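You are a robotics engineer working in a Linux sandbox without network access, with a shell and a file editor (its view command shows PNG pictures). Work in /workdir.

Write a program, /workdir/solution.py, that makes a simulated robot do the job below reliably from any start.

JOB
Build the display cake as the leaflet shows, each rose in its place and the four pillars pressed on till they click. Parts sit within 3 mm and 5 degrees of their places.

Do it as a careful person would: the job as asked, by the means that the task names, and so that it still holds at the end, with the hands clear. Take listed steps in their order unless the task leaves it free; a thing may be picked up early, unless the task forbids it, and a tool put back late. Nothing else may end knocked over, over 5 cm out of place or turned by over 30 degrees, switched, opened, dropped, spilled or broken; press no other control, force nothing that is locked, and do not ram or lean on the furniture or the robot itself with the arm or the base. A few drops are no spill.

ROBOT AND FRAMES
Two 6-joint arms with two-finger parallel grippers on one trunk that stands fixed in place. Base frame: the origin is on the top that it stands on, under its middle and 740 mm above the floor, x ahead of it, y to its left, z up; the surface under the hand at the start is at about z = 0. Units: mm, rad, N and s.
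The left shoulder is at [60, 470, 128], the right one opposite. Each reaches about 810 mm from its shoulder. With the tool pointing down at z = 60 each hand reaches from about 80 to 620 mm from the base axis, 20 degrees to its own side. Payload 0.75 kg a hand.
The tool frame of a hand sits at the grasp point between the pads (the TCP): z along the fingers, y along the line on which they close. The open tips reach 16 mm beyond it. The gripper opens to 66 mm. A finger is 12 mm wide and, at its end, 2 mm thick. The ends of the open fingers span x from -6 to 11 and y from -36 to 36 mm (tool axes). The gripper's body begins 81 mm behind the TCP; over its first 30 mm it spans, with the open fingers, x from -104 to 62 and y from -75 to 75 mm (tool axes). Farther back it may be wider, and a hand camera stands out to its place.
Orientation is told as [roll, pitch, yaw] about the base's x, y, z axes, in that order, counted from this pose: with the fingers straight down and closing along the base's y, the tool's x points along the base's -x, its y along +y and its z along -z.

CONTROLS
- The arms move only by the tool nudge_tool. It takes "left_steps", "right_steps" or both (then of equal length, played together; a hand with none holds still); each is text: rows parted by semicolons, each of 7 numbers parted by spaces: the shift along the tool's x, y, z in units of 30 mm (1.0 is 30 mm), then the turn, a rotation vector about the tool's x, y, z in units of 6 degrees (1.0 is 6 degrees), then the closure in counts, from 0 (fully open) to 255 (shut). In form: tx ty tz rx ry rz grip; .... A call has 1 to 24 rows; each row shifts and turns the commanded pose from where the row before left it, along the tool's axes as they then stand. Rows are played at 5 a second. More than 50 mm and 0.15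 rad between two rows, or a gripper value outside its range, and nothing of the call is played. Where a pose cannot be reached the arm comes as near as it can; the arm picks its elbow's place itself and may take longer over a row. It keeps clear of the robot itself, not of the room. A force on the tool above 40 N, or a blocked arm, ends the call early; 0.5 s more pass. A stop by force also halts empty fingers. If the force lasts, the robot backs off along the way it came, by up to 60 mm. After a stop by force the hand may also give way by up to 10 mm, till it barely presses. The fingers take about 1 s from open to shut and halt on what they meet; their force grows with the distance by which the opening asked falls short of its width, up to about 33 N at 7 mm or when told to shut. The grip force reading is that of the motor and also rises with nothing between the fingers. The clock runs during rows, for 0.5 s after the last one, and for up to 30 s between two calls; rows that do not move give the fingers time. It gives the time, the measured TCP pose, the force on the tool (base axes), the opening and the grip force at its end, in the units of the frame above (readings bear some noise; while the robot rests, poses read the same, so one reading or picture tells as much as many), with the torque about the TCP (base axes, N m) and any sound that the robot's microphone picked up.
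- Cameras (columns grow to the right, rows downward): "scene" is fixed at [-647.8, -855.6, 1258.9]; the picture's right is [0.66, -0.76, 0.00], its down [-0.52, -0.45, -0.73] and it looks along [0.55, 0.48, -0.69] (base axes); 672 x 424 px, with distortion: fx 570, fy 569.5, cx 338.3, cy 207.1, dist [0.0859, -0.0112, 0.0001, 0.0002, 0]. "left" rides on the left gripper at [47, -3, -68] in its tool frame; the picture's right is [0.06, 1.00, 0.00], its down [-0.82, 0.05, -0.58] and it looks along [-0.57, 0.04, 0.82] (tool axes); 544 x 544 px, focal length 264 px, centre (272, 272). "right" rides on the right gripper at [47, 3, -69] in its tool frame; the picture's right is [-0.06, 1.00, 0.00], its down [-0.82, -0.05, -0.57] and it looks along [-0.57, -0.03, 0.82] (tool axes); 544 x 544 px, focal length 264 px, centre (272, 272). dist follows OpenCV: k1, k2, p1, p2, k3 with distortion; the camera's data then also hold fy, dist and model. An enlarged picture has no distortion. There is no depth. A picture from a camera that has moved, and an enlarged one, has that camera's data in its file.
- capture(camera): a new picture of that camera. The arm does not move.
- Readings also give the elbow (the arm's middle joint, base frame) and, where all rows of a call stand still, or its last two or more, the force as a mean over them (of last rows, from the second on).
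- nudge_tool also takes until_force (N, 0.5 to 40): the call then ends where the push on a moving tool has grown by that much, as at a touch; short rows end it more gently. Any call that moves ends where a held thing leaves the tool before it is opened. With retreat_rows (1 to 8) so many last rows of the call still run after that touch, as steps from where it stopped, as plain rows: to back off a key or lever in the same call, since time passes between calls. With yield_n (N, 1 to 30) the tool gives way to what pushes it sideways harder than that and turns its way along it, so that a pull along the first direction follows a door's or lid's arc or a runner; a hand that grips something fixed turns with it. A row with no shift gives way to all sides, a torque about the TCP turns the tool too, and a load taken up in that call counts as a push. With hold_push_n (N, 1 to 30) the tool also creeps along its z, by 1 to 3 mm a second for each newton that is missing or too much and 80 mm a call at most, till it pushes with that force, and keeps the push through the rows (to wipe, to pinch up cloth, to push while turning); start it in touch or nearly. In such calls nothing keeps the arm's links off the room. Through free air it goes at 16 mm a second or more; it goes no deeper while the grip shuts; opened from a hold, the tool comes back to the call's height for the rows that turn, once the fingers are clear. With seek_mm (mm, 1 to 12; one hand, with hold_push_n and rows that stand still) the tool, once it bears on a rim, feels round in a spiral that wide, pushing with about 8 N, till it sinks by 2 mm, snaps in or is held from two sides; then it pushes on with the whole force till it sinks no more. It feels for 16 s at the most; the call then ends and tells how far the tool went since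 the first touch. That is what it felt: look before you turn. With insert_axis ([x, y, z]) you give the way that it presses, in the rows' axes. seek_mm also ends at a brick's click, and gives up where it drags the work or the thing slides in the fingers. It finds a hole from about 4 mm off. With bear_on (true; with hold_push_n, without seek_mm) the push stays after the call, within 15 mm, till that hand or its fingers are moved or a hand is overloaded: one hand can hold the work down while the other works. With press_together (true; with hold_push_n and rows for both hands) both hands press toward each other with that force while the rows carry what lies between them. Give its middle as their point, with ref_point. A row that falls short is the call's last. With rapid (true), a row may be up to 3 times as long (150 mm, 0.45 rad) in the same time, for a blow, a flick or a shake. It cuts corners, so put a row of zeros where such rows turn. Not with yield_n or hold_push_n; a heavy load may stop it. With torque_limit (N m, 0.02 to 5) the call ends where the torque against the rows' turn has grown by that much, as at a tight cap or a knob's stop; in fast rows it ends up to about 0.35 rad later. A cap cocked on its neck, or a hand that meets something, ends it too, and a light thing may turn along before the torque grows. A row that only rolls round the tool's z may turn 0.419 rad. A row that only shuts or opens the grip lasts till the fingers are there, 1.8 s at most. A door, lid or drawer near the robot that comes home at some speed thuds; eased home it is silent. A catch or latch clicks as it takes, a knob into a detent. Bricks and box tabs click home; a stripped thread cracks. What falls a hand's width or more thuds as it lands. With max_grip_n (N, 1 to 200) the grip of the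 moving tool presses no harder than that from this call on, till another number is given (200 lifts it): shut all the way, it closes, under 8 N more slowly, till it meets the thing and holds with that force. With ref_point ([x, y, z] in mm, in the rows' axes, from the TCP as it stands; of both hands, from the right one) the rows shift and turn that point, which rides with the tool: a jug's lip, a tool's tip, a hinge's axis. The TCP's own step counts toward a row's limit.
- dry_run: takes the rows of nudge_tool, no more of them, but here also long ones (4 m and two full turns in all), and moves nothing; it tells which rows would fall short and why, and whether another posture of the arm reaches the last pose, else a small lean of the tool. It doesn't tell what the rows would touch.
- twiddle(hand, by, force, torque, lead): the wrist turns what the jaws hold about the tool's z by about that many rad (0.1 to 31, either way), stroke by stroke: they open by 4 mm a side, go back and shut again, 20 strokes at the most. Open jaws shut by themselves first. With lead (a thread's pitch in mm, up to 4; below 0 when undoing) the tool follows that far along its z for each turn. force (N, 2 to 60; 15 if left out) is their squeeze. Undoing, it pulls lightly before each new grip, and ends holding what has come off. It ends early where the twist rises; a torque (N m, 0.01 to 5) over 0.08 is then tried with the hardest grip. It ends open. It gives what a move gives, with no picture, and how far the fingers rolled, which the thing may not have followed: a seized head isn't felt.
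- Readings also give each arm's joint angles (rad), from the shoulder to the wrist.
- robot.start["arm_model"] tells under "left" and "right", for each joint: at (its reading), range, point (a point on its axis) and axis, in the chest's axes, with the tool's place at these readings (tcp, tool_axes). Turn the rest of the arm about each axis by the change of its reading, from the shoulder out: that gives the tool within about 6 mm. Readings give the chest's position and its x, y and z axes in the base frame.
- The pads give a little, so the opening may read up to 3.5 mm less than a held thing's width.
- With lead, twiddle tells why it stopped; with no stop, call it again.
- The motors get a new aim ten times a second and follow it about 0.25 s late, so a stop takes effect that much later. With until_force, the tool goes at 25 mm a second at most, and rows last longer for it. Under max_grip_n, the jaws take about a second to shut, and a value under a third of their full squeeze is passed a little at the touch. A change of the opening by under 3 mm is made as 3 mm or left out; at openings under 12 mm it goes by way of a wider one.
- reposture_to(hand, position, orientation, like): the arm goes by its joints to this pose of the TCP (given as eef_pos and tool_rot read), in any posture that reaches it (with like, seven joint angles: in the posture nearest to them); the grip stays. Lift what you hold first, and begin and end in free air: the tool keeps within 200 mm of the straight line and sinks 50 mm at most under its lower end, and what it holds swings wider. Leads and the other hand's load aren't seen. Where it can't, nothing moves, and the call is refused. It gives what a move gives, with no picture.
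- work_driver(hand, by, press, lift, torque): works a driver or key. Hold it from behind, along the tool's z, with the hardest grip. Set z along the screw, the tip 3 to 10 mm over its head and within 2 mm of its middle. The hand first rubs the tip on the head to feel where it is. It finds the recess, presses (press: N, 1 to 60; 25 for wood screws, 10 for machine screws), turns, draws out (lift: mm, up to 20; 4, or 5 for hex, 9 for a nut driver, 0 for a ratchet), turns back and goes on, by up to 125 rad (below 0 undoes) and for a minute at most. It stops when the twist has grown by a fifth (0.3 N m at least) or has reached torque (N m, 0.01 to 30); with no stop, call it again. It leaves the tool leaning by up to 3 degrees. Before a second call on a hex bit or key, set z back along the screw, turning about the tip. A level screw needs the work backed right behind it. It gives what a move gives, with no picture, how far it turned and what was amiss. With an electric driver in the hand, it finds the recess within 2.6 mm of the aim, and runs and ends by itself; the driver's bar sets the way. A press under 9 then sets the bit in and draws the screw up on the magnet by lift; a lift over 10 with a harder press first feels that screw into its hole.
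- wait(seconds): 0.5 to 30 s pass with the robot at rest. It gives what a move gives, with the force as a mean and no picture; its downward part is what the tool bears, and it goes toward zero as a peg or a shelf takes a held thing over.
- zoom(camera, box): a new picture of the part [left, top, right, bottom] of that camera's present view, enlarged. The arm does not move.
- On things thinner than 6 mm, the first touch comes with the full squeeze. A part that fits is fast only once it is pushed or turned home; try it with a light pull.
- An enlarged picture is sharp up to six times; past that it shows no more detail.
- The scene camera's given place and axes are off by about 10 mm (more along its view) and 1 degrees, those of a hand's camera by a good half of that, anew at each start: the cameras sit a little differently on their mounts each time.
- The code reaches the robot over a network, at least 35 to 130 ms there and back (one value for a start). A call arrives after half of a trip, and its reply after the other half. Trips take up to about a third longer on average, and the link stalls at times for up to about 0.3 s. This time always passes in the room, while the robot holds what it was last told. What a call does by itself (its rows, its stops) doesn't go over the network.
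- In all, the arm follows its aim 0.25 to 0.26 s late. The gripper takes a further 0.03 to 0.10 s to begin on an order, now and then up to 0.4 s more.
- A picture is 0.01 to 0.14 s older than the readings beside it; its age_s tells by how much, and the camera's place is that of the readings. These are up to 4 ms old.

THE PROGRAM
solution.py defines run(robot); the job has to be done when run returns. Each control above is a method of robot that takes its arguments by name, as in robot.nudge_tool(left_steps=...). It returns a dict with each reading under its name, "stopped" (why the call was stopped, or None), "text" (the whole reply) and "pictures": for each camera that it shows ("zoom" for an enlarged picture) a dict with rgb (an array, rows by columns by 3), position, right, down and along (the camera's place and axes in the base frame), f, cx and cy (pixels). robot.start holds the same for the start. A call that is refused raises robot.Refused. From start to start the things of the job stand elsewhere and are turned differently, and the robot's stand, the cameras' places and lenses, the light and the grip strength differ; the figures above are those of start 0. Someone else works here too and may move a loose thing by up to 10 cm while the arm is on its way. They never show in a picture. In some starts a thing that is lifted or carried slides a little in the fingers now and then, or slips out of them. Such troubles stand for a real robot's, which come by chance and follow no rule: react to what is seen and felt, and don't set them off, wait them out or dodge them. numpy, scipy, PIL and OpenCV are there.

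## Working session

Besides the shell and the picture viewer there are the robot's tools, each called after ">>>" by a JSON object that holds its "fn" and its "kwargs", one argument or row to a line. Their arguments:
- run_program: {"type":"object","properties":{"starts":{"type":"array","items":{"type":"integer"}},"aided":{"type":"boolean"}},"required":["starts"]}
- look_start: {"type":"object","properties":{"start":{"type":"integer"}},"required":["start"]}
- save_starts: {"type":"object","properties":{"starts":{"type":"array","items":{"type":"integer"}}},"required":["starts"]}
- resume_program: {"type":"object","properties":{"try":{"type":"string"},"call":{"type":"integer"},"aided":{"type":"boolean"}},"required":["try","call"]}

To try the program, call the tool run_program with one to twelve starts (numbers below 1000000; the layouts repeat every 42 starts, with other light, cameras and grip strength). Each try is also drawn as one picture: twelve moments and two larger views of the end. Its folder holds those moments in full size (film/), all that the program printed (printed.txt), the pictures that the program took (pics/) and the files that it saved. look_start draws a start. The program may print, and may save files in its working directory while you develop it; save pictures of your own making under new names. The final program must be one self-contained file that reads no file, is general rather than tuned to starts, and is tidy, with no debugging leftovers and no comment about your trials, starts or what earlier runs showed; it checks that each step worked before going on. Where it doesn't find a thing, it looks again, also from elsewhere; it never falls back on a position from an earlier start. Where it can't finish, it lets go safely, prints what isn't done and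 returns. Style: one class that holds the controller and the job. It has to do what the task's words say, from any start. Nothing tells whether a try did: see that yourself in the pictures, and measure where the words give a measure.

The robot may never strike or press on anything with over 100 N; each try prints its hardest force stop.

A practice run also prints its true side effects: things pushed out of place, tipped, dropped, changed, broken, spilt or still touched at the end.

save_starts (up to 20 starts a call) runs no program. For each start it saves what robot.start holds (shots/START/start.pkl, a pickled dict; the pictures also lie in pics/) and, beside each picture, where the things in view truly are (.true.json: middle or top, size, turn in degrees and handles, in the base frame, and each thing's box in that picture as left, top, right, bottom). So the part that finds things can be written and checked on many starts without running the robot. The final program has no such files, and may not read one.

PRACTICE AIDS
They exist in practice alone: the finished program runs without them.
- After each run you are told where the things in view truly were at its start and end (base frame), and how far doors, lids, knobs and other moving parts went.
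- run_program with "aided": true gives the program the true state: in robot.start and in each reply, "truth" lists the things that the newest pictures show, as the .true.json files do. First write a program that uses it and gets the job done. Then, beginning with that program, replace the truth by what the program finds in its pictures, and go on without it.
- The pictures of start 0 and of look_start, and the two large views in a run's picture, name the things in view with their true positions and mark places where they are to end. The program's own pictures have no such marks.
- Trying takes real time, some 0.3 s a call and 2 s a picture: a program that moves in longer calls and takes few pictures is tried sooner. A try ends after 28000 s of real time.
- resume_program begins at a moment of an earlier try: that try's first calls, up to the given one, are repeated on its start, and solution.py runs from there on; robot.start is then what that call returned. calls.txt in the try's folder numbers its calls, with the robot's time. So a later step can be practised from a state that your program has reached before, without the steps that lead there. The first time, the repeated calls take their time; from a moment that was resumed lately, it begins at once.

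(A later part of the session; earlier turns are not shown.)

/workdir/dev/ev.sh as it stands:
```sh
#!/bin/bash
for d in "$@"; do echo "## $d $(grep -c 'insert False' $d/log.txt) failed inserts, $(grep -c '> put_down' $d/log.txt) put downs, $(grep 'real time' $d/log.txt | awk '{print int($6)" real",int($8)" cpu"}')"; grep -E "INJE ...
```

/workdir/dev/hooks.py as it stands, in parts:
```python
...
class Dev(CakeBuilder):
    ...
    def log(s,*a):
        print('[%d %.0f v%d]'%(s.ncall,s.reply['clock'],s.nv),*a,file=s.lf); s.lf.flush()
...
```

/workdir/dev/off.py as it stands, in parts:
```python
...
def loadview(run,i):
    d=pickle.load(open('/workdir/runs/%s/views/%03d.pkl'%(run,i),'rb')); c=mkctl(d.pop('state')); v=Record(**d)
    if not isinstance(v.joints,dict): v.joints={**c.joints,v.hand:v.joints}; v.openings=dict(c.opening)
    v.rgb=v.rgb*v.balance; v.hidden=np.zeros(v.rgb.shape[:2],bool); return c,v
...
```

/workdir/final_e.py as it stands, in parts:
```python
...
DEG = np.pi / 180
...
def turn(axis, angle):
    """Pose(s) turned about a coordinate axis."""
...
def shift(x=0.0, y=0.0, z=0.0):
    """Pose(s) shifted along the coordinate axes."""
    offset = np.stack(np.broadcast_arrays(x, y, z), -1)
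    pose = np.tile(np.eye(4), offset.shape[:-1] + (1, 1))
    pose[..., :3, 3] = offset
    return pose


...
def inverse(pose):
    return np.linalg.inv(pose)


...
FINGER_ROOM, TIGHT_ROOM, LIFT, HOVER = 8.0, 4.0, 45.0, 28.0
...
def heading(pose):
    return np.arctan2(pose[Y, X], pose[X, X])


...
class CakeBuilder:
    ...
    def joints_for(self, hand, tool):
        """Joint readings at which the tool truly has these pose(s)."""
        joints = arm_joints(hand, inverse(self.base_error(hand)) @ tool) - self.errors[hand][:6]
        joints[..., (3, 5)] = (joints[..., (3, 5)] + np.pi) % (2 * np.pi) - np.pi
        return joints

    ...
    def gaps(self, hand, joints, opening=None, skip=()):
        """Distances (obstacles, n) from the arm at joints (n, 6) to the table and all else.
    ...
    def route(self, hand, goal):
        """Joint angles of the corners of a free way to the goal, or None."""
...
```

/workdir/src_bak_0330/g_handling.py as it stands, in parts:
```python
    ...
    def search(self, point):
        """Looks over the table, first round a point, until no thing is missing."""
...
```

>>> {"fn": "run_program", "kwargs": {
  "starts": [1045,1046,1047,1048,1049,1050,1051,1052,1053,1054,1055,1060]
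}}

```text
start 1045: the program ran to its end; ended at 4280 s after 2631 calls; force stops 0; side effects: none; picture: runs/042_start1045/film.png
truly, at the start (base frame, mm): bottom tier middle [265.0, -8.0, 49.0], turned -93.0 degrees; red paste rose middle [96.0, 276.0, 18.0], turned -102.0 degrees; pink paste rose middle [134.0, 209.0, 18.0], turned 104.0 degrees; yellow paste rose middle [197.0, 353.0, 18.0], turned 27.0 degrees; white paste rose middle [343.0, 370.0, 18.0], turned 141.0 degrees; upper plate middle [44.0, -248.0, 17.0], turned -75.0 degrees; top tier middle [461.0, 124.0, 24.0], turned -90.0 degrees; heart topper middle [359.0, 272.0, 31.0], turned 34.0 degrees; cake pillar middle [431.0, -270.0, 11.0], turned -93.0 degrees; cake pillar middle [288.0, -228.0, 11.0], turned -133.0 degrees; cake pillar middle [69.0, -110.0, 11.0], turned -59.0 degrees; cake pillar middle [205.0, -277.0, 11.0], turned 126.0 degrees; flower block middle [270.0, 275.0, 12.0], turned -90.0 degrees; display cake leaflet middle [580.0, -264.0, 133.0], turned -89.0 degrees
truly, at the end (base frame, mm): bottom tier middle [265.0, -10.0, 49.0], turned -93.0 degrees; red paste rose middle [265.0, -10.0, 92.0], turned -32.0 degrees; pink paste rose middle [199.0, 47.0, 84.0], turned -173.0 degrees; yellow paste rose middle [178.0, -6.0, 84.0], turned -168.0 degrees; white paste rose middle [193.0, -60.0, 84.0], turned -149.0 degrees; upper plate middle [265.0, -9.0, 170.0], turned 177.0 degrees; top tier middle [342.0, 139.0, 50.0], turned 169.0 degrees; heart topper middle [359.0, 272.0, 31.0], turned 34.0 degrees; cake pillar middle [231.0, 28.0, 124.0], turned -62.0 degrees; cake pillar middle [298.0, -48.0, 124.0], turned 1.0 degrees; cake pillar middle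 [302.0, 24.0, 124.0], turned -94.0 degrees; cake pillar middle [227.0, -44.0, 124.0], turned -60.0 degrees; display cake leaflet middle [580.0, -264.0, 133.0], turned -89.0 degrees; flower block middle [270.0, 275.0, 12.0], turned -90.0 degrees
mode 1
The left hand has lost the yellow rose.
The left hand has lost the white rose.
The right hand has lost the pillar.
The right hand has lost the pillar.
The left hand has lost the top tier.
Not done, since the top tier couldn't be found or put in its place. Still to be fitted: top tier, topper.

start 1046: the program ran to its end; ended at 1670 s after 1224 calls; force stops 0; side effects: none; picture: runs/042_start1046/film.png
truly, at the start (base frame, mm): bottom tier middle [244.0, -42.0, 49.0], turned -89.0 degrees; red paste rose middle [63.0, 96.0, 18.0], turned 159.0 degrees; pink paste rose middle [424.0, 13.0, 18.0], turned 153.0 degrees; yellow paste rose middle [313.0, 322.0, 18.0], turned -137.0 degrees; white paste rose middle [64.0, 175.0, 18.0], turned 15.0 degrees; upper plate middle [306.0, -260.0, 17.0], turned -89.0 degrees; top tier middle [389.0, 182.0, 24.0], turned -24.0 degrees; heart topper middle [512.0, 229.0, 31.0], turned 46.0 degrees; cake pillar middle [88.0, -262.0, 11.0], turned 149.0 degrees; cake pillar middle [346.0, -438.0, 11.0], turned 176.0 degrees; cake pillar middle [222.0, -421.0, 11.0], turned -127.0 degrees; cake pillar middle [189.0, -269.0, 11.0], turned -76.0 degrees; flower block middle [220.0, 225.0, 12.0], turned -90.0 degrees; display cake leaflet middle [532.0, -256.0, 133.0], turned -90.0 degrees
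truly, at the end (base frame, mm): bottom tier middle [243.0, -44.0, 49.0], turned -88.0 degrees; red paste rose middle [244.0, -44.0, 92.0], turned 62.0 degrees; pink paste rose middle [174.0, 8.0, 84.0], turned 166.0 degrees; yellow paste rose middle [157.0, -46.0, 84.0], turned 48.0 degrees; white paste rose middle [176.0, -99.0, 84.0], turned 62.0 degrees; upper plate middle [243.0, -44.0, 170.0], turned 2.0 degrees; top tier middle [243.0, -44.0, 189.0], turned -66.0 degrees; heart topper middle [243.0, -44.0, 232.0], turned -89.0 degrees; cake pillar middle [280.0, -79.0, 124.0], turned 4.0 degrees; cake pillar middle [206.0, -9.0, 124.0], turned -107.0 degrees; cake pillar middle [208.0, -81.0, 124.0], turned -71.0 degrees; cake pillar middle [278.0, -7.0, 124.0], turned 107.0 degrees; display cake leaflet middle [532.0, -256.0, 133.0], turned -90.0 degrees; flower block middle [220.0, 225.0, 12.0], turned -90.0 degrees
mode 0
The cake is built.

start 1047: the program ran to its end; ended at 1697 s after 1210 calls; force stops 0; side effects: none; picture: runs/042_start1047/film.png
truly, at the start (base frame, mm): bottom tier middle [352.0, 38.0, 49.0], turned -86.0 degrees; red paste rose middle [407.0, 255.0, 15.0], turned 116.0 degrees; pink paste rose middle [184.0, 237.0, 18.0], turned 1.0 degrees; yellow paste rose middle [301.0, 546.0, 18.0], turned 27.0 degrees; white paste rose middle [475.0, 445.0, 18.0], turned -102.0 degrees; upper plate middle [427.0, -212.0, 17.0], turned -68.0 degrees; top tier middle [484.0, 262.0, 24.0], turned -148.0 degrees; heart topper middle [158.0, 152.0, 31.0], turned 37.0 degrees; cake pillar middle [163.0, -279.0, 11.0], turned 93.0 degrees; cake pillar middle [205.0, -371.0, 11.0], turned -136.0 degrees; cake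 pillar middle [291.0, -298.0, 11.0], turned 105.0 degrees; cake pillar middle [250.0, -194.0, 11.0], turned -123.0 degrees; flower block middle [320.0, 325.0, 12.0], turned -90.0 degrees; display cake leaflet middle [624.0, -190.0, 133.0], turned -90.0 degrees
truly, at the end (base frame, mm): bottom tier middle [351.0, 34.0, 49.0], turned -87.0 degrees; red paste rose middle [350.0, 35.0, 92.0], turned 4.0 degrees; pink paste rose middle [280.0, 84.0, 84.0], turned 123.0 degrees; yellow paste rose middle [265.0, 29.0, 84.0], turned -162.0 degrees; white paste rose middle [286.0, -24.0, 84.0], turned -24.0 degrees; upper plate middle [351.0, 35.0, 170.0], turned -86.0 degrees; top tier middle [351.0, 34.0, 189.0], turned 172.0 degrees; heart topper middle [351.0, 33.0, 232.0], turned -85.0 degrees; cake pillar middle [389.0, 1.0, 124.0], turned -79.0 degrees; cake pillar middle [313.0, 68.0, 124.0], turned -169.0 degrees; cake pillar middle [317.0, -4.0, 124.0], turned -80.0 degrees; flower block middle [320.0, 325.0, 12.0], turned -90.0 degrees
mode 0
The cake is built.

start 1048: the program ran to its end; ended at 1683 s after 1264 calls; force stops 0; side effects: none; picture: runs/042_start1048/film.png
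truly, at the start (base frame, mm): bottom tier middle [350.0, -50.0, 49.0], turned -90.0 degrees; red paste rose middle [154.0, 290.0, 18.0], turned 156.0 degrees; pink paste rose middle [407.0, 262.0, 18.0], turned -58.0 degrees; yellow paste rose middle [473.0, 298.0, 18.0], turned -59.0 degrees; white paste rose middle [164.0, 104.0, 18.0], turned -76.0 degrees; upper plate middle [401.0, -280.0, 17.0], turned -104.0 degrees; top tier middle [435.0, 140.0, 24.0], turned -90.0 degrees; heart topper middle [625.0, 121.0, 31.0], turned -20.0 degrees; cake pillar middle [226.0, -408.0, 11.0], turned 75.0 degrees; cake pillar middle [102.0, -273.0, 11.0], turned 57.0 degrees; cake pillar middle [401.0, -402.0, 11.0], turned -14.0 degrees; cake pillar middle [408.0, -524.0, 11.0], turned 78.0 degrees; flower block middle [320.0, 225.0, 12.0], turned -90.0 degrees; display cake leaflet middle [619.0, -264.0, 133.0], turned -91.0 degrees
truly, at the end (base frame, mm): bottom tier middle [348.0, -54.0, 49.0], turned -90.0 degrees; red paste rose middle [348.0, -55.0, 92.0], turned 89.0 degrees; pink paste rose middle [280.0, 0.0, 84.0], turned -90.0 degrees; yellow paste rose middle [261.0, -54.0, 84.0], turned 119.0 degrees; white paste rose middle [279.0, -107.0, 84.0], turned 21.0 degrees; upper plate middle [347.0, -54.0, 170.0], turned -90.0 degrees; top tier middle [347.0, -55.0, 189.0], turned 119.0 degrees; heart topper middle [348.0, -55.0, 232.0], turned -91.0 degrees; cake pillar middle [383.0, -90.0, 124.0], turned -126.0 degrees; cake pillar middle [312.0, -18.0, 124.0], turned -80.0 degrees; cake pillar middle [311.0, -90.0, 124.0], turned -83.0 degrees; flower block middle [320.0, 225.0, 12.0], turned -90.0 degrees; display cake leaflet middle [619.0, -264.0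, 133.0], turned -91.0 degrees
mode 0
The cake is built.

start 1049: the program ran to its end; ended at 1481 s after 1116 calls; force stops 0; side effects: none; picture: runs/042_start1049/film.png
truly, at the start (base frame, mm): bottom tier middle [300.0, -50.0, 49.0], turned -90.0 degrees; red paste rose middle [158.0, 300.0, 22.0], turned 98.0 degrees; pink paste rose middle [339.0, 359.0, 18.0], turned 3.0 degrees; yellow paste rose middle [398.0, 295.0, 18.0], turned -77.0 degrees; white paste rose middle [345.0, 290.0, 18.0], turned 112.0 degrees; upper plate middle [380.0, -328.0, 17.0], turned 96.0 degrees; top tier middle [396.0, 162.0, 24.0], turned -108.0 degrees; heart topper middle [93.0, 252.0, 31.0], turned -103.0 degrees; cake pillar middle [138.0, -120.0, 11.0], turned -21.0 degrees; cake pillar middle [267.0, -434.0, 11.0], turned 99.0 degrees; cake pillar middle [205.0, -237.0, 11.0], turned 33.0 degrees; cake pillar middle [103.0, -350.0, 11.0], turned -7.0 degrees; flower block middle [270.0, 225.0, 12.0], turned -90.0 degrees; display cake leaflet middle [568.0, -303.0, 133.0], turned -91.0 degrees
truly, at the end (base frame, mm): bottom tier middle [299.0, -56.0, 49.0], turned -90.0 degrees; red paste rose middle [299.0, -55.0, 92.0], turned -32.0 degrees; pink paste rose middle [230.0, -3.0, 84.0], turned 36.0 degrees; yellow paste rose middle [211.0, -55.0, 84.0], turned 145.0 degrees; white paste rose middle [231.0, -109.0, 84.0], turned -30.0 degrees; upper plate middle [298.0, -55.0, 170.0], turned 90.0 degrees; top tier middle [299.0, -55.0, 189.0], turned -98.0 degrees; heart topper middle [299.0, -55.0, 232.0], turned 91.0 degrees; cake pillar middle [335.0, -91.0, 124.0], turned -8.0 degrees; cake pillar middle [334.0, -19.0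, 124.0], turned -101.0 degrees; cake pillar middle [262.0, -20.0, 124.0], turned -91.0 degrees; cake pillar middle [263.0, -92.0, 124.0], turned 88.0 degrees; flower block middle [270.0, 224.0, 12.0], turned -90.0 degrees; display cake leaflet middle [568.0, -303.0, 133.0], turned -91.0 degrees
mode 1
The left hand has lost the red rose.
The right hand has lost the pillar.
The right hand has lost the pillar.
The left hand has lost the top tier.
The cake is built.

start 1050: the program ran to its end; ended at 5109 s after 1853 calls; force stops 0; side effects: none; picture: runs/042_start1050/film.png
truly, at the start (base frame, mm): bottom tier middle [300.0, 0.0, 49.0], turned -90.0 degrees; red paste rose middle [493.0, 217.0, 18.0], turned -178.0 degrees; pink paste rose middle [93.0, 335.0, 18.0], turned 123.0 degrees; yellow paste rose middle [392.0, 319.0, 18.0], turned 120.0 degrees; white paste rose middle [113.0, 167.0, 18.0], turned 11.0 degrees; upper plate middle [375.0, -215.0, 17.0], turned -90.0 degrees; top tier middle [381.0, 208.0, 24.0], turned -85.0 degrees; heart topper middle [441.0, 396.0, 31.0], turned -65.0 degrees; cake pillar middle [118.0, -69.0, 11.0], turned 83.0 degrees; cake pillar middle [356.0, -330.0, 11.0], turned -90.0 degrees; cake pillar middle [240.0, -383.0, 11.0], turned 177.0 degrees; cake pillar middle [166.0, -287.0, 11.0], turned 112.0 degrees; flower block middle [270.0, 275.0, 12.0], turned -90.0 degrees; display cake leaflet middle [558.0, -250.0, 133.0], turned -91.0 degrees
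truly, at the end (base frame, mm): bottom tier middle [300.0, 0.0, 49.0], turned -90.0 degrees; red paste rose middle [300.0, 0.0, 92.0], turned 62.0 degrees; pink paste rose middle [232.0, 54.0, 84.0], turned -86.0 degrees; yellow paste rose middle [-91.0, 316.0, 14.0], turned 152.0 degrees; white paste rose middle [113.0, 167.0, 18.0], turned 11.0 degrees; upper plate middle [375.0, -215.0, 17.0], turned -90.0 degrees; top tier middle [394.0, 171.0, 24.0], turned -85.0 degrees; heart topper middle [441.0, 396.0, 31.0], turned -65.0 degrees; cake pillar middle [118.0, -69.0, 11.0], turned 83.0 degrees; cake pillar middle [356.0, -330.0, 11.0], turned -90.0 degrees; cake pillar middle [240.0, -383.0, 11.0], turned 177.0 degrees; cake pillar middle [166.0, -287.0, 11.0], turned 112.0 degrees; flower block middle [270.0, 275.0, 12.0], turned -90.0 degrees; display cake leaflet middle [558.0, -250.0, 133.0], turned -91.0 degrees
mode 1
The left hand has lost the yellow rose.
Not done, since the yellow rose couldn't be found or put in its place. Still to be fitted: yellow rose, white rose, pillar, upper plate, top tier, topper.

start 1051: the program ran to its end; ended at 1868 s after 1335 calls; force stops 0; side effects: none; picture: runs/042_start1051/film.png
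truly, at the start (base frame, mm): bottom tier middle [350.0, -50.0, 49.0], turned -90.0 degrees; red paste rose middle [488.0, 269.0, 18.0], turned -63.0 degrees; pink paste rose middle [169.0, 143.0, 18.0], turned 45.0 degrees; yellow paste rose middle [394.0, 309.0, 18.0], turned -60.0 degrees; white paste rose middle [572.0, 100.0, 18.0], turned -11.0 degrees; upper plate middle [422.0, -259.0, 17.0], turned -90.0 degrees; top tier middle [440.0, 157.0, 24.0], turned -85.0 degrees; heart topper middle [390.0, 400.0, 31.0], turned 144.0 degrees; cake pillar middle [160.0, -191.0, 11.0], turned -5.0 degrees; cake pillar middle [294.0, -336.0, 11.0], turned 45.0 degrees; cake pillar middle [281.0, -262.0, 11.0], turned 15.0 degrees; cake pillar middle [361.0, -449.0, 11.0], turned 50.0 degrees; flower block middle [320.0, 225.0, 12.0], turned -90.0 degrees; display cake leaflet middle [608.0, -287.0, 133.0], turned -89.0 degrees
truly, at the end (base frame, mm): bottom tier middle [349.0, -52.0, 49.0], turned -90.0 degrees; red paste rose middle [349.0, -52.0, 92.0], turned 149.0 degrees; pink paste rose middle [281.0, 2.0, 84.0], turned 169.0 degrees; yellow paste rose middle [262.0, -51.0, 84.0], turned -110.0 degrees; white paste rose middle [280.0, -106.0, 84.0], turned 39.0 degrees; upper plate middle [349.0, -52.0, 170.0], turned -90.0 degrees; top tier middle [349.0, -52.0, 189.0], turned 163.0 degrees; heart topper middle [349.0, -52.0, 232.0], turned 88.0 degrees; cake pillar middle [385.0, -88.0, 124.0], turned -30.0 degrees; cake pillar middle [313.0, -88.0, 124.0], turned 161.0 degrees; cake pillar middle [313.0, -16.0, 124.0], turned -3.0 degrees; display cake leaflet middle [608.0, -287.0, 133.0], turned -89.0 degrees; flower block middle [320.0, 225.0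, 12.0], turned -90.0 degrees
mode 1
The left hand has lost the pink rose.
The left hand has lost the yellow rose.
The left hand has lost the white rose.
The right hand has lost the pillar.
The right hand has lost the pillar.
The right hand has lost the upper plate.
The cake is built.

start 1052: the program ran to its end; ended at 1650 s after 1214 calls; force stops 0; side effects: none; picture: runs/042_start1052/film.png
truly, at the start (base frame, mm): bottom tier middle [350.0, 46.0, 49.0], turned -91.0 degrees; red paste rose middle [370.0, 299.0, 22.0], turned -146.0 degrees; pink paste rose middle [583.0, 383.0, 18.0], turned -119.0 degrees; yellow paste rose middle [172.0, 259.0, 18.0], turned 25.0 degrees; white paste rose middle [503.0, 402.0, 18.0], turned -12.0 degrees; upper plate middle [415.0, -180.0, 17.0], turned -104.0 degrees; top tier middle [553.0, 177.0, 24.0], turned -4.0 degrees; heart topper middle [148.0, 335.0, 31.0], turned 73.0 degrees; cake pillar middle [178.0, -180.0, 11.0], turned -58.0 degrees; cake pillar middle [249.0, -250.0, 11.0], turned -107.0 degrees; cake pillar middle [214.0, -376.0, 11.0], turned -175.0 degrees; cake pillar middle [398.0, -349.0, 11.0], turned 108.0 degrees; flower block middle [320.0, 325.0, 12.0], turned -90.0 degrees; display cake leaflet middle [628.0, -236.0, 133.0], turned -89.0 degrees
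truly, at the end (base frame, mm): bottom tier middle [347.0, 40.0, 49.0], turned -91.0 degrees; red paste rose middle [348.0, 40.0, 92.0], turned 149.0 degrees; pink paste rose middle [280.0, 94.0, 84.0], turned -152.0 degrees; yellow paste rose middle [260.0, 42.0, 84.0], turned -15.0 degrees; white paste rose middle [278.0, -13.0, 84.0], turned -156.0 degrees; upper plate middle [347.0, 40.0, 170.0], turned -91.0 degrees; top tier middle [348.0, 40.0, 189.0], turned -20.0 degrees; heart topper middle [347.0, 40.0, 232.0], turned -91.0 degrees; cake pillar middle [312.0, 77.0, 124.0], turned -91.0 degrees; cake pillar middle [383.0, 3.0, 124.0], turned -63.0 degrees; cake pillar middle [311.0, 5.0, 124.0], turned -71.0 degrees; flower block middle [320.0, 325.0, 12.0], turned -90.0 degrees; display cake leaflet middle [628.0, -236.0, 133.0], turned -89.0 degrees
mode 1
The left hand has lost the yellow rose.
The left hand has lost the topper.
The cake is built.

start 1053: the program ran to its end; ended at 1587 s after 1151 calls; force stops 0; side effects: none; picture: runs/042_start1053/film.png
truly, at the start (base frame, mm): bottom tier middle [300.0, -50.0, 49.0], turned -90.0 degrees; red paste rose middle [239.0, 409.0, 22.0], turned -124.0 degrees; pink paste rose middle [387.0, 130.0, 18.0], turned -139.0 degrees; yellow paste rose middle [75.0, 226.0, 18.0], turned -69.0 degrees; white paste rose middle [134.0, 111.0, 18.0], turned 4.0 degrees; upper plate middle [375.0, -381.0, 17.0], turned -90.0 degrees; top tier middle [515.0, 228.0, 24.0], turned -21.0 degrees; heart topper middle [501.0, 11.0, 31.0], turned -6.0 degrees; cake pillar middle [309.0, -510.0, 11.0], turned 55.0 degrees; cake pillar middle [227.0, -330.0, 11.0], turned -129.0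 degrees; cake pillar middle [287.0, -234.0, 11.0], turned -49.0 degrees; cake pillar middle [114.0, -217.0, 11.0], turned 110.0 degrees; flower block middle [270.0, 225.0, 12.0], turned -90.0 degrees; display cake leaflet middle [558.0, -273.0, 133.0], turned -89.0 degrees
truly, at the end (base frame, mm): bottom tier middle [299.0, -53.0, 49.0], turned -90.0 degrees; red paste rose middle [299.0, -53.0, 92.0], turned -179.0 degrees; pink paste rose middle [230.0, 0.0, 84.0], turned -91.0 degrees; yellow paste rose middle [212.0, -53.0, 84.0], turned -30.0 degrees; white paste rose middle [231.0, -106.0, 84.0], turned 90.0 degrees; upper plate middle [299.0, -54.0, 170.0], turned 0.0 degrees; top tier middle [299.0, -54.0, 189.0], turned -38.0 degrees; heart topper middle [299.0, -54.0, 232.0], turned -90.0 degrees; cake pillar middle [335.0, -17.0, 124.0], turned -44.0 degrees; cake pillar middle [263.0, -89.0, 124.0], turned -55.0 degrees; cake pillar middle [263.0, -17.0, 124.0], turned -95.0 degrees; cake pillar middle [335.0, -89.0, 124.0], turned -50.0 degrees; flower block middle [270.0, 225.0, 12.0], turned -90.0 degrees; display cake leaflet middle [558.0, -273.0, 133.0], turned -89.0 degrees
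mode 0
The cake is built.

start 1054: the program ran to its end; ended at 1663 s after 1276 calls; force stops 0; side effects: none; picture: runs/042_start1054/film.png
truly, at the start (base frame, mm): bottom tier middle [318.0, -49.0, 49.0], turned -90.0 degrees; red paste rose middle [102.0, 117.0, 18.0], turned 169.0 degrees; pink paste rose middle [341.0, 111.0, 18.0], turned -8.0 degrees; yellow paste rose middle [497.0, 167.0, 18.0], turned 75.0 degrees; upper plate middle [375.0, -265.0, 17.0], turned -90.0 degrees; top tier middle [417.0, 368.0, 24.0], turned 3.0 degrees; heart topper middle [370.0, 233.0, 31.0], turned 102.0 degrees; cake pillar middle [237.0, -345.0, 11.0], turned -94.0 degrees; cake pillar middle [73.0, -148.0, 11.0], turned -53.0 degrees; cake pillar middle [391.0, -378.0, 11.0], turned 81.0 degrees; cake pillar middle [320.0, -387.0, 11.0], turned -102.0 degrees; flower block middle [270.0, 225.0, 12.0], turned -90.0 degrees; display cake leaflet middle [567.0, -264.0, 133.0], turned -91.0 degrees
truly, at the end (base frame, mm): bottom tier middle [317.0, -51.0, 49.0], turned -90.0 degrees; red paste rose middle [317.0, -52.0, 92.0], turned 70.0 degrees; pink paste rose middle [249.0, 2.0, 84.0], turned 135.0 degrees; yellow paste rose middle [230.0, -51.0, 84.0], turned -14.0 degrees; white paste rose middle [248.0, -105.0, 84.0], turned -150.0 degrees; upper plate middle [316.0, -52.0, 170.0], turned -90.0 degrees; top tier middle [316.0, -52.0, 189.0], turned 164.0 degrees; heart topper middle [315.0, -52.0, 232.0], turned -91.0 degrees; cake pillar middle [281.0, -87.0, 124.0], turned -80.0 degrees; cake pillar middle [353.0, -87.0, 124.0], turned -84.0 degrees; cake pillar middle [281.0, -15.0, 124.0], turned -57.0 degrees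; flower block middle [270.0, 225.0, 12.0], turned -90.0 degrees; display cake leaflet middle [567.0, -264.0, 133.0], turned -91.0 degrees
mode 0
The cake is built.

start 1055: the program ran to its end; ended at 1878 s after 1372 calls; force stops 0; side effects: none; picture: runs/042_start1055/film.png
truly, at the start (base frame, mm): bottom tier middle [336.0, -66.0, 49.0], turned -91.0 degrees; red paste rose middle [477.0, 339.0, 18.0], turned -153.0 degrees; pink paste rose middle [128.0, -7.0, 18.0], turned -84.0 degrees; yellow paste rose middle [445.0, 439.0, 18.0], turned -154.0 degrees; white paste rose middle [420.0, 283.0, 18.0], turned -92.0 degrees; upper plate middle [431.0, -310.0, 17.0], turned -75.0 degrees; top tier middle [469.0, 178.0, 24.0], turned 114.0 degrees; heart topper middle [125.0, 269.0, 31.0], turned -73.0 degrees; cake pillar middle [288.0, -255.0, 11.0], turned 54.0 degrees; cake pillar middle [385.0, -468.0, 11.0], turned -26.0 degrees; cake pillar middle [216.0, -333.0, 11.0], turned 92.0 degrees; cake pillar middle [279.0, -506.0, 11.0], turned 153.0 degrees; flower block middle [320.0, 225.0, 12.0], turned -90.0 degrees; display cake leaflet middle [627.0, -302.0, 133.0], turned -90.0 degrees
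truly, at the end (base frame, mm): bottom tier middle [386.0, -107.0, 49.0], turned -92.0 degrees; red paste rose middle [387.0, -106.0, 92.0], turned 88.0 degrees; pink paste rose middle [319.0, -52.0, 84.0], turned 178.0 degrees; yellow paste rose middle [299.0, -104.0, 84.0], turned 164.0 degrees; white paste rose middle [315.0, -158.0, 84.0], turned -62.0 degrees; upper plate middle [386.0, -107.0, 170.0], turned -92.0 degrees; top tier middle [386.0, -107.0, 189.0], turned -22.0 degrees; heart topper middle [386.0, -107.0, 232.0], turned -95.0 degrees; cake pillar middle [349.0, -142.0, 124.0], turned -105.0 degrees; cake pillar middle [351.0, -70.0, 124.0], turned -73.0 degrees; cake pillar middle [421.0, -144.0, 124.0], turned -29.0 degrees; flower block middle [320.0, 225.0, 12.0], turned -90.0 degrees; display cake leaflet middle [627.0, -302.0, 133.0], turned -90.0 degrees
mode 1
The left hand has lost the pink rose.
The right hand has lost the pillar.
The cake is built.

start 1060: the program ran to its end; ended at 1591 s after 1191 calls; force stops 0; side effects: none; picture: runs/042_start1060/film.png
truly, at the start (base frame, mm): bottom tier middle [350.0, -50.0, 49.0], turned -90.0 degrees; red paste rose middle [582.0, 74.0, 18.0], turned -82.0 degrees; pink paste rose middle [199.0, 158.0, 18.0], turned 133.0 degrees; yellow paste rose middle [238.0, 280.0, 18.0], turned -19.0 degrees; white paste rose middle [532.0, -15.0, 18.0], turned -87.0 degrees; upper plate middle [436.0, -261.0, 17.0], turned -91.0 degrees; top tier middle [426.0, 160.0, 24.0], turned -94.0 degrees; heart topper middle [598.0, 262.0, 31.0], turned -159.0 degrees; cake pillar middle [248.0, -225.0, 11.0], turned 129.0 degrees; cake pillar middle [212.0, -313.0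, 11.0], turned 168.0 degrees; cake pillar middle [436.0, -397.0, 11.0], turned 5.0 degrees; flower block middle [320.0, 225.0, 12.0], turned -90.0 degrees; display cake leaflet middle [626.0, -316.0, 133.0], turned -90.0 degrees
truly, at the end (base frame, mm): bottom tier middle [349.0, -53.0, 49.0], turned -90.0 degrees; red paste rose middle [348.0, -53.0, 92.0], turned 14.0 degrees; pink paste rose middle [281.0, 1.0, 84.0], turned 29.0 degrees; yellow paste rose middle [262.0, -53.0, 84.0], turned -48.0 degrees; white paste rose middle [280.0, -107.0, 84.0], turned -88.0 degrees; upper plate middle [349.0, -52.0, 170.0], turned 0.0 degrees; top tier middle [348.0, -52.0, 189.0], turned -149.0 degrees; heart topper middle [348.0, -51.0, 232.0], turned 88.0 degrees; cake pillar middle [385.0, -17.0, 124.0], turned -58.0 degrees; cake pillar middle [313.0, -17.0, 124.0], turned -78.0 degrees; cake pillar middle [313.0, -89.0, 124.0], turned -126.0 degrees; cake pillar middle [385.0, -89.0, 124.0], turned -78.0 degrees; display cake leaflet middle [626.0, -316.0, 133.0], turned -90.0 degrees; flower block middle [320.0, 225.0, 12.0], turned -90.0 degrees
mode 1
The left hand has lost the pink rose.
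The right hand has lost the pillar.
The left hand has lost the top tier.
The cake is built.
```

```bash
cd /workdir && cp final_e.py solution.py; grep -h "real time" runs/042_start*/log.txt | cut -c1-80; W=170 dev/ev.sh runs/042_start* | grep -E "^##|NOTE|False|push_clear|travel failed|follow_cake" | grep -v "spot_near" | cut -c1-200 | head -70; awk '/===== top tier/{f=1} f' runs/042_start1045/log.txt | cut -c1-170 | head -40; awk '/===== yellow/{f=1} f' runs/042_start1050/log.txt | cut -c1-150 | head -30
```

```text
[2631 4280 v634] real time 4203.56934928894 cpu 521.347954457
[1224 1670 v256] real time 2303.4093248844147 cpu 177.944249674
[1210 1697 v258] real time 2359.2466847896576 cpu 187.536411223
[1264 1683 v260] real time 2320.2827863693237 cpu 180.311471357
[1116 1481 v252] real time 2168.787398815155 cpu 203.029449909
[1853 5109 v537] real time 9278.397642850876 cpu 5098.878596426
[1335 1868 v286] real time 2648.3672964572906 cpu 420.451842222
[1214 1650 v267] real time 2381.0981829166412 cpu 286.38746837
[1151 1587 v246] real time 2322.5078630447388 cpu 170.692948921
[1276 1663 v261] real time 2302.0780279636383 cpu 179.522192429
[1372 1878 v312] real time 2521.939096927643 cpu 251.266513349
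[1191 1591 v251] real time 2190.2427949905396 cpu 153.842041955
## runs/042_start1045 0 failed inserts, 15 put downs, 4203 real 521 cpu
[309 483 v75] NOTE None ['heard: thud']
[310 486 v75] travel failed left [179.9   -3.32 149.58]
[629 1020 v122] travel failed left [444.01  21.85  71.26]
[777 1212 v149] NOTE None ['heard: thud']
[778 1215 v149] travel failed left [195.53 -55.6  149.88]
[917 1410 v177] NOTE None ['heard: thud']
[918 1411 v177] travel failed right [300.63  18.09 175.06]
[1029 1547 v196] travel failed right [230.23  19.39 174.48]
[1404 2014 v269] travel failed left [290.53   2.29 266.95]
[2630 4275 v634] add top tier False
## runs/042_start1046 1 failed inserts, 9 put downs, 2303 real 177 cpu
[715 1023 v151] NOTE None ["right hand out of reach, approached as far as the arm can: row 1 (row 1: the arm would meet the robot's body; short by 4.0 mm and 0.0 rad)"]
[716 1024 v151] pick (False, 34.8, 0.1) 
[918 1299 v189] NOTE None ["right hand out of reach, approached as far as the arm can: row 1 (row 1: the arm would meet the robot's body; short by 3.0 mm and 0.017 rad)"]
## runs/042_start1047 0 failed inserts, 13 put downs, 2359 real 187 cpu
[248 428 v60] in hand False 0.06 moved [-0.  0.  0. -0. -0.  0.] open 28.4
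[535 807 v122] travel failed right [ 355.77 -403.4    66.35]
[536 807 v123] travel failed right [ 173.58 -152.03   66.27]
## runs/042_start1048 1 failed inserts, 10 put downs, 2320 real 180 cpu
[141 286 v39] NOTE None ["left hand out of reach, approached as far as the arm can: row 2 (row 2: the arm would meet the robot's body; short by 7.0 mm and 0.0 rad)"]
[142 287 v39] pick (False, 55.0, 0.0) 
## runs/042_start1049 1 failed inserts, 12 put downs, 2168 real 203 cpu
[142 269 v38] NOTE stopped in row 8 (left hand): the held thing left the tool; the commanded pose is now the measured one ['stopped in row 8 (left hand): the held thing l
[142 269 v38] travel failed left [473.64 364.8   72.23]
[641 847 v148] NOTE None ['heard: thud']
[642 848 v148] travel failed right [ 229.89 -378.92   68.8 ]
[741 968 v168] NOTE None ['heard: thud']
[742 970 v168] travel failed right [ 242.64 -320.65   70.05]
[896 1162 v203] travel failed left [145.84  35.76  96.68]
[1019 1325 v229] travel failed left [473.41 295.56  97.85]
[1020 1325 v230] travel failed left [398.06 136.65  97.85]
[1021 1325 v231] travel failed left [475.92 331.28  97.85]
[1022 1325 v232] travel failed left [409.44 272.51  97.85]
[1023 1325 v233] travel failed left [400.49 288.41  97.84]
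[1024 1325 v234] travel failed left [402.46 104.82  97.85]
## runs/042_start1050 0 failed inserts, 0 put downs, 9278 real 5098 cpu
[274 469 v70] travel failed left [217.82   3.25 150.77]
[1852 5081 v537] add yellow rose False
## runs/042_start1051 1 failed inserts, 5 put downs, 2648 real 420 cpu
[229 384 v55] NOTE None ['heard: thud']
[230 387 v55] travel failed left [278.79   9.99 150.17]
[387 623 v88] NOTE None ['heard: thud']
[388 626 v88] travel failed left [264.05 -45.35 149.78]
[528 818 v116] NOTE None ['heard: thud, thud']
[529 822 v116] travel failed left [284.79 -97.22 150.37]
[692 1077 v150] NOTE None ['heard: thud']
[693 1078 v150] travel failed right [383.99 -22.38 174.47]
[937 1365 v201] travel failed right [315.33 -94.63 173.94]
[1083 1563 v228] NOTE None ['heard: thud']
[1084 1564 v228] travel failed right [346.69 -52.87 222.03]
## runs/042_start1052 0 failed inserts, 5 put downs, 2381 real 286 cpu
[1014 1374 v232] NOTE None ['heard: thud']
[1015 1376 v232] travel failed left [348.16  43.31 291.83]
## runs/042_start1053 0 failed inserts, 9 put downs, 2322 real 170 cpu
[835 1203 v177] travel failed right [ 186.24 -316.96   65.18]
## runs/042_start1054 0 failed inserts, 11 put downs, 2302 real 179 cpu
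[618 881 v130] in hand False 0.27 moved [-0.  0.  0. -0. -0. -0.] open 14.8
## runs/042_start1055 2 failed inserts, 6 put downs, 2521 real 251 cpu
[400 701 v107] NOTE None ['heard: thud']
[401 704 v107] travel failed left [324.91 -38.93 149.78]
[998 1427 v234] travel failed right [ 315.16 -332.42   68.31]
## runs/042_start1060 0 failed inserts, 6 put downs, 2190 real 153 cpu
[253 430 v58] NOTE stopped in row 4 (left hand): the held thing left the tool; the commanded pose is now the measured one ['stopped in row 4 (left hand): the held thing l
[253 430 v58] in hand False 0.94 moved [ 0.  0.  0.  0.  0. -0.] open 1.8
[670 958 v145] travel failed right [ 278.43 -412.01   69.41]
[968 1324 v204] NOTE None ['heard: thud']
[969 1328 v204] travel failed left [203.59 111.45  95.43]
[1374 1969 v265] ===== top tier
[1383 1987 v267]   found top tier [459.1 122.   -0.2] tilt 0.6 az 93 head 0.3
[1383 1987 v267] inspect [459.1 122.   -0.2] tilt 0.6 az 93 head 0.3 
[1385 1989 v267] plan ('left', True, 40.0, 56.0, 0.19, 'grip', '[20.7 22.5 52.8] tilt 165.0 az -45 head 135.0', 'target', '[262.7 -10.7 165. ] tilt 0.0 az -27 head -18.4'
[1398 2004 v268] pick (True, 35.2, 7.9) 
[1400 2005 v269] in hand True 0.76 moved [-2.4  1.5  0.4  0.   0.1  0.2] open 35.2
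[1400 2005 v269] turn changed -15
[1402 2009 v269] INJECTED DROP top tier [380.5  60.3 206.2] tilt 4.6 az -48 head -7.2 from cake 168.8680640027088
[1404 2014 v269] travel failed left [290.53   2.29 266.95]
[1404 2014 v269] fit_part None 
[1404 2014 v269] GIVE UP left 0.8
[1420 2040 v273] spot_near top tier 4 7 [] 5s
[1468 2125 v287]   lost topper [361.6 269.4  -0.7] tilt 0.8 az 156 head 128.1
[1488 2160 v293] spot_near top tier 4 7 [] 4s
[1501 2181 v297] spot_near top tier 4 5 [] 3s
[1514 2205 v301] spot_near top tier 4 7 [] 5s
[1519 2220 v302]   found topper [353.5 115.9   0. ] tilt 0.3 az 112 head 66.3
[1530 2243 v305]   lost topper [359.1 121.5   0.1] tilt 0.3 az 130 head 66.8
[1533 2247 v306]   found topper [357.  271.5  -0.2] tilt 0.8 az -21 head 123.9
[1546 2268 v310]   found top tier [339.2 126.3   0.1] tilt 0.5 az 16 head -1.0
[1553 2279 v312] spot_near top tier 2 3 [] 1s
[1553 2279 v312] inspect None 
[1567 2300 v316] spot_near top tier 4 7 [] 4s
[1635 2430 v336] spot_near top tier 4 7 [] 5s
[1648 2453 v340] spot_near top tier 4 5 [] 3s
[1661 2478 v344] spot_near top tier 4 7 [] 5s
[1729 2605 v364] spot_near top tier 4 7 [] 4s
[1742 2626 v368] spot_near top tier 4 5 [] 3s
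[1755 2650 v372] spot_near top tier 4 7 [] 4s
[1822 2774 v392] spot_near top tier 4 7 [] 4s
[1835 2794 v396] spot_near top tier 4 5 [] 3s
[1848 2819 v400] spot_near top tier 4 7 [] 5s
[1916 2950 v420] spot_near top tier 4 7 [] 5s
[1929 2973 v424] spot_near top tier 4 5 [] 3s
[1942 2998 v428] spot_near top tier 4 7 [] 5s
[1976 3069 v438]   lost topper [369.7 267.   -4.2] tilt 0.7 az 89 head 120.6
[1980 3078 v439]   found topper [359.4 270.   -0.3] tilt 1.0 az 140 head 124.5
[1984 3087 v440]   found top tier [339.9 135.2   0. ] tilt 0.2 az -66 head 0.8
[1991 3099 v442] spot_near top tier 2 3 [] 1s
[1991 3099 v442] inspect None 
[242 416 v66] ===== yellow rose
[250 432 v68]   found yellow rose [390.6 323.8   0.1] tilt 0.6 az 103 head -1.8
[250 432 v68] inspect [390.6 323.8   0.1] tilt 0.6 az 103 head -1.8 
[252 435 v68] plan ('left', True, 28.0, 44.0, 2.3, 'grip', '[-3.   0.8 40.5] tilt 160.0 az -15 head 165.0', 'target', '[213.1   3.5  66.8] tilt 0.0 az
[267 454 v69] pick (True, 26.3, 6.0) 
[269 455 v70] in hand True 0.95 moved [-0.4 -0.9  0.1  0.6  1.1 -0.6] open 26.3
[269 455 v70] turn changed -165
[272 464 v70] INJECTED DROP yellow rose [325.9 105.9 149.2] tilt 11.0 az -108 head -103.9 from cake 101.77982472497436
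[274 469 v70] travel failed left [217.82   3.25 150.77]
[274 469 v70] fit_part None 
[274 469 v70] GIVE UP left 0.0
[290 495 v74] spot_near yellow rose 4 38 [] 115s
[297 539 v76]   lost top tier [383.3 210.1  -0.3] tilt 0.4 az -157 head 8.8
[297 539 v76]   found top tier [392.5 175.5   0.2] tilt 0.3 az 33 head 0.2
[358 660 v94] spot_near yellow rose 4 38 [] 115s
[371 706 v98] spot_near yellow rose 4 45 [] 139s
[384 755 v102] spot_near yellow rose 4 13 [] 45s
[397 803 v106] spot_near yellow rose 4 9 [] 34s
[410 853 v110] spot_near yellow rose 4 38 [] 122s
[475 1015 v129] spot_near yellow rose 4 38 [] 119s
[488 1062 v133] spot_near yellow rose 4 45 [] 137s
[501 1110 v137] spot_near yellow rose 4 13 [] 45s
[514 1157 v141] spot_near yellow rose 4 9 [] 33s
[527 1208 v145] spot_near yellow rose 4 38 [] 119s
[596 1378 v165] spot_near yellow rose 4 38 [] 118s
[609 1425 v169] spot_near yellow rose 4 45 [] 138s
[622 1472 v173] spot_near yellow rose 4 13 [] 44s
[635 1519 v177] spot_near yellow rose 4 9 [] 34s
[648 1569 v181] spot_near yellow rose 4 38 [] 114s
[718 1740 v201] spot_near yellow rose 4 38 [] 117s
```

```bash
cd /workdir && sed -n '/^def guesses_near/,/^def spot_leaflet/p' src/d_finding.py | head -150; grep -n "^def " src/d_finding.py
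```

```text
def guesses_near(view, kind, point, level):
    """For each way in which a thing can rest, its likeliest poses near a point, with how well they match."""
    shape = SHAPES[kind]
    small, found = crop(view, point, 2.4 * span_of(shape)), []
    for tilt in LOOSE[kind].tilts:
        guesses = []
        for rest in resting(kind, tilt):
            height = level + middle_of(shape, rest)[Z]
            centred = shift(*on_level(small, (48, 48), height)[:2], level) @ rest
            match = colour_match(small, kind, centred) + 0.6 * outline_match(small, kind, centred)
            best = np.array(np.unravel_index(match.argmax(), match.shape))[::-1]
            guesses.append((match.max(), shift(*on_level(small, best, height)[:2], level) @ rest))
        found += sorted(guesses, key=lambda guess: -guess[0])[:3]
    found.sort(key=lambda guess: -guess[0])
    return [guess for guess in found if guess[0] > found[0][0] - 0.3]


def spot(view, others, kind, allowed):
    """The things of a kind that a view shows resting on the table, at points that are allowed.

    Each guess also has to agree with those of the other views that show it.
    """
    shape, found = SHAPES[kind], []
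    coloured = has_colour(hsv(cv2.GaussianBlur(view.rgb, (0, 0), 0.8)), LOOSE[kind].colour)
    coloured = ndimage.binary_opening(coloured & ~view.hidden, iterations=2)
    pixels = pixels_of(coloured)
    coloured[coloured] = allowed(on_level(view, pixels, 10))
    patches = blobs(coloured, 40)[:10]
    while patches:
        patch = patches.pop(0)
        point = on_level(view, pixels_of(patch).mean(0), 15)
        if not 0.05 < patch.sum() * (project(view, point)[1] / view.f / span_of(shape)) ** 2 < 5:
            continue
        guesses = guesses_near(view, kind, point, 0)
        views = [view] + [other for other in others if shows(other, shape, guesses[0][1])][:2]
        fits = [judge(views, kind, pose, ON_SURFACE) for match, pose in guesses if match > 0.45]
        best = max(fits, key=lambda fit: fit.score, default=None)
        if best and best.score > 0.5:
            found.append(best)
            covered = ndimage.binary_dilation(draw(view, shape, best.pose)[0] >= 0, iterations=3)
            patches += blobs(patch & ~covered, 40) if np.any(patch & covered) else []
    return found


def turned_to_pins(views, pose):
    """The upper plate's pose, turned about its axis to where the views show its pins."""
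    def evidence(turned):
        edges = [find_edges(view, SHAPES["upper plate"], turned, 2) for view in views]
        return sum(np.sum((e.found & (e.pieces > 1)) / (1 + 4 * edge_gaps(e, turned) ** 2)) for e in edges)
    return max(pose @ turn(Z, np.arange(-45, 45, 1.5) * DEG), key=evidence)


def table_limits(views):
    """The least and the most x and y of the table top: the work area and all that these views show next to it."""
    xs = np.arange(-895, 900, 10.0)
    cells = np.stack([*np.meshgrid(xs, xs, indexing="ij"), np.zeros((len(xs),) * 2)], -1)
    seen = np.all((cells[..., :2] > WORK_AREA[0]) & (cells[..., :2] < WORK_AREA[1]), -1)
    for view in views:
        pixels, depth = project(view, cells)
        tones = hsv(view.rgb)
        top = ndimage.binary_opening(has_colour(tones, "table") & (tones[..., 2] < 240) & ~view.hidden, iterations=3)
        seen = seen | (lookup(top, pixels) & (depth > 50) & (abs(pixels / len(top) - 0.5).max(-1) < 0.5))
    top = blobs(ndimage.binary_opening(seen), 1)[0]
    return np.array([xs[top.sum(axis) > 12][[0, -1]] for axis in (1, 0)]).T


def spot_leaflet(views, low, high):
8:def camera_pose(picture):
16:def heading(pose):
20:def azimuth_of(direction):
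24:def tilt_of(pose):
28:def standing(pose):
33:def blobs(mask, least):
40:def pixels_of(mask):
44:def spot_cake(view, last_pose, brightness):
74:def measure_cake(view, last_pose):
83:def trace_cake(views, shape, pose):
93:def white_balance(view, cake_pose):
101:def crop(view, point, width, size=96):
112:def telling_shape(kind, pose):
118:def colour_match(view, kind, pose):
133:def outline_match(view, kind, pose):
145:def shows(view, shape, pose):
152:def judge(views, kind, pose, spread):
164:def guesses_near(view, kind, point, level):
181:def spot(view, others, kind, allowed):
208:def turned_to_pins(views, pose):
216:def table_limits(views):
230:def spot_leaflet(views, low, high):
252:def read_rose_order(view, leaflet):
```

```bash
cd /workdir && awk '/===== top tier/{f=1} /===== topper/{f=0} f' runs/042_start1049/log.txt | cut -c1-200 | head -60; cat > dev/t96.py <<'E'
exec(open('/workdir/dev/off.py').read())
import re
for run,v in (('042_start1049',228),('042_start1049',230),('042_start1047',121),('042_start1053',176),('042_start1055',233),('042_start1060',144),('041_start1039',135),('041_start1038',75)):
    c,view=loadview(run,v); hand=view.hand
    L=[l for l in open('/workdir/runs/%s/log.txt'%run) if '> put_down' in l and ' v%d]'%v in l]
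    g=c.gaps(hand,c.joints[hand][None])[:,0]
    print(run,v,hand,c.held[hand].kind,'start gaps',np.round(np.sort(g)[:3],1),np.argsort(g)[:3],len(g),'q',c.joints[hand])
    if L:
        m=re.search(r'> put_down \[([^\]]*)\] tilt ([\d.]+) az (-?\d+) head (-?[\d.]+)',L[-1]); p=np.array(m[1].split(),float); tilt,az,head=(float(m[i]) for i in (2,3,4))
        P=shift(*p)@turn(Z,az*DEG)@turn(Y,tilt*DEG)@turn(Z,np.arange(0,360,.25)*DEG)
        P=P[np.argmin([abs((heading(x)/DEG-head+180)%360-180) for x in P])]
        goal=c.joints_for(hand,shift(z=LIFT)@P@inverse(c.held[hand].pose)); g=c.gaps(hand,goal[None])[:,0]
        print('   goal',goal,np.round(np.sort(g)[:3],1),np.argsort(g)[:3],len(g),'route',c.route(hand,goal) is not None)
E
timeout 100 python dev/t96.py
```

```text
[868 1115 v199] ===== top tier
[876 1130 v201]   found top tier [395.1 160.9   0.3] tilt 0.5 az 50 head 3.9
[876 1130 v201] inspect [395.1 160.9   0.3] tilt 0.5 az 50 head 3.9 
[878 1135 v201] plan ('left', False, 40.0, 56.0, 2.5, 'grip', '[20.4 22.8 52.7] tilt 160.0 az -45 head 135.0', 'target', '[125.   58.4  -0. ] tilt 0.0 az 49 head -90.0') 
[890 1150 v202] pick (True, 35.9, 6.6) 
[890 1150 v202] > put_down [125.   58.4  -0. ] tilt 0.0 az 49 head -90.0
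[892 1151 v203] in hand True 0.73 moved [-2.3  2.2 -0.3 -0.1 -0.9  0.5] open 35.9
[894 1157 v203] INJECTED DROP top tier [265.   89.9 148.3] tilt 2.1 az -136 head -42.6 from cake 143.5574512765034
[896 1162 v203] travel failed left [145.84  35.76  96.68]
[896 1162 v203] put_down None 
[896 1162 v203] GIVE UP left 0.0
[909 1178 v206] spot_near top tier 3 7 [] 3s
[913 1188 v207]   found top tier [257.2  83.3   0.1] tilt 0.6 az -65 head 4.1
[919 1198 v209]   found top tier [243.2  88.3   0.2] tilt 2.1 az -60 head 4.6
[919 1198 v209] spot_near top tier 2 3 [('[265.3 102.9  23.5] tilt 13.2 az -89 head -3.0', np.float64(0.84)), ('[265.3 102.8  23.5] tilt 13.2 az -89 head -2.9', np.float64(0.84))] 1s
[919 1198 v209] inspect [265.3 102.9  23.5] tilt 13.2 az -89 head -3.0 
[925 1207 v211]   found top tier [253.6  89.5   0.5] tilt 1.4 az -25 head 1.2
[925 1207 v211] spot_near top tier 2 3 [('[265.4 102.8  23.4] tilt 13.0 az -90 head -8.4', np.float64(0.86)), ('[265.4 102.8  23.4] tilt 13.0 az -90 head -3.5', np.float64(0.85))] 1s
[925 1207 v211] inspect [265.4 102.8  23.4] tilt 13.0 az -90 head -8.4 
[928 1212 v211] plan ('right', True, 40.0, 56.0, 1.65, 'grip', '[-16.4  25.8  52.8] tilt 165.0 az 30 head -150.0', 'target', '[296.8 -54.3 165. ] tilt 0.0 az 32 head 45.1') 
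[947 1234 v212] pick (True, 36.3, 3.4) 
[949 1235 v213] in hand True 0.81 moved [-2.2 -1.4  0.5  0.1 -0.   0.1] open 36.3
[949 1235 v213] turn changed 45
[953 1246 v214] in hand True 0.74 moved [ 2.9  1.4 -1.6  2.  -3.5  0.7] open 35.9
[958 1254 v217] over cake q=0.79 at [ 1.7  4.9 47.6] lean [-1.1 -4.5] head 46.0 surprise [-0.1  0.2  0.  -0.1 -0.2  0.6] cake moved [-0. -0. -0.]
[958 1254 v217] watch ('left', 'right') 
[963 1258 v219] over cake q=0.77 at [ 0.9  0.1 34.6] lean [ 0.2 -0.2] head 42.9 surprise [ 0.2 -0.   0.1  0.1  0.1 -2.1] cake moved [-0.1  0.3 -0. ]
[970 1263 v221] over cake q=0.80 at [-0.3 -0.2 27.4] lean [-0.3 -0.3] head 43.4 surprise [ 0.6  0.1 -0.1  0.  -0.1 -1.6] cake moved [0.2 0.1 0. ]
[985 1276 v221] lower (1.1, array([-0.1, -0.6,  1.1, -0.1, -0.2,  0.2]), array([-1. , -4.3, -2.3])) 
[988 1278 v223] over cake q=0.81 at [ 0.4 -0.6  1.3] lean [-0.3  0. ] head 42.5 surprise [-0.4 -0.2  0.  -0.2  0.1 -2.7] cake moved [-0.1 -0.2  0. ]
[988 1278 v223] insert True 
[988 1278 v223] fit_part ('left', 'right') 
[993 1282 v225] over cake q=0.84 at [ 0.6 -0.4  0.4] lean [0.  0.1] head 42.0 surprise [ 0.2  0.1 -0.9  0.2  0.2 -0.5] cake moved [-0.1 -0.   0. ]
[993 1282 v225] add top tier True
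[993 1282 v225] SAVED step11
042_start1049 228 left topper start gaps [15.8 30.  30. ] [7 3 4] 9 q [ 0.87  0.25  2.14  0.61  1.75 -2.71]
   goal [ 0.8   0.4   1.89 -1.25  1.23  2.22] [30. 30. 30.] [3 2 5] 9 route False
042_start1049 230 left topper start gaps [15.8 30.  30. ] [7 3 4] 9 q [ 0.87  0.25  2.14  0.61  1.75 -2.71]
   goal [-0.05  0.71  1.34  0.94  1.81 -2.25] [21.3 30.  30. ] [7 3 4] 9 route False
042_start1047 121 right pillar start gaps [30. 30. 30.] [3 2 5] 9 q [ 0.02  0.09  2.37  0.98  1.22 -2.41]
   goal [ 0.69 -0.14  2.66 -1.52  0.79  2.34] [30. 30. 30.] [3 2 5] 12 route False
042_start1053 176 right pillar start gaps [30. 30. 30.] [3 2 5] 15 q [0.56 0.23 2.06 0.18 1.56 0.19]
   goal [ 1.29  0.07  2.29 -0.39  1.41 -0.4 ] [30. 30. 30.] [3 2 5] 21 route True
042_start1055 233 right pillar start gaps [30. 30. 30.] [3 2 5] 24 q [ 0.75  0.03  2.1  -0.03  1.08 -0.19]
   goal [ 0.48 -0.07  2.21 -0.    1.04  1.51] [30. 30. 30.] [3 2 5] 15 route True
042_start1060 144 right pillar start gaps [30. 30. 30.] [3 2 5] 9 q [ 0.83 -0.3   2.44 -0.09  1.02 -2.15]
   goal [ 0.28 -0.26  2.41 -0.05  1.03  0.23] [30. 30. 30.] [3 2 5] 9 route True
041_start1039 135 right pillar start gaps [30. 30. 30.] [3 2 5] 24 q [1.25 0.3  1.82 0.48 1.17 1.15]
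   goal [0.02 0.63 1.27 0.19 1.67 0.72] [14.8 27.1 29.1] [1 8 7] 11 route False
041_start1038 75 right pink rose start gaps [30. 30. 30.] [3 2 5] 30 q [1.21 0.3  1.99 1.08 0.6  1.43]
   goal [ 0.96  0.88  1.81 -0.59  2.27  1.08] [-48.1 -44.1 -39.3] [0 7 8] 24 route False
```

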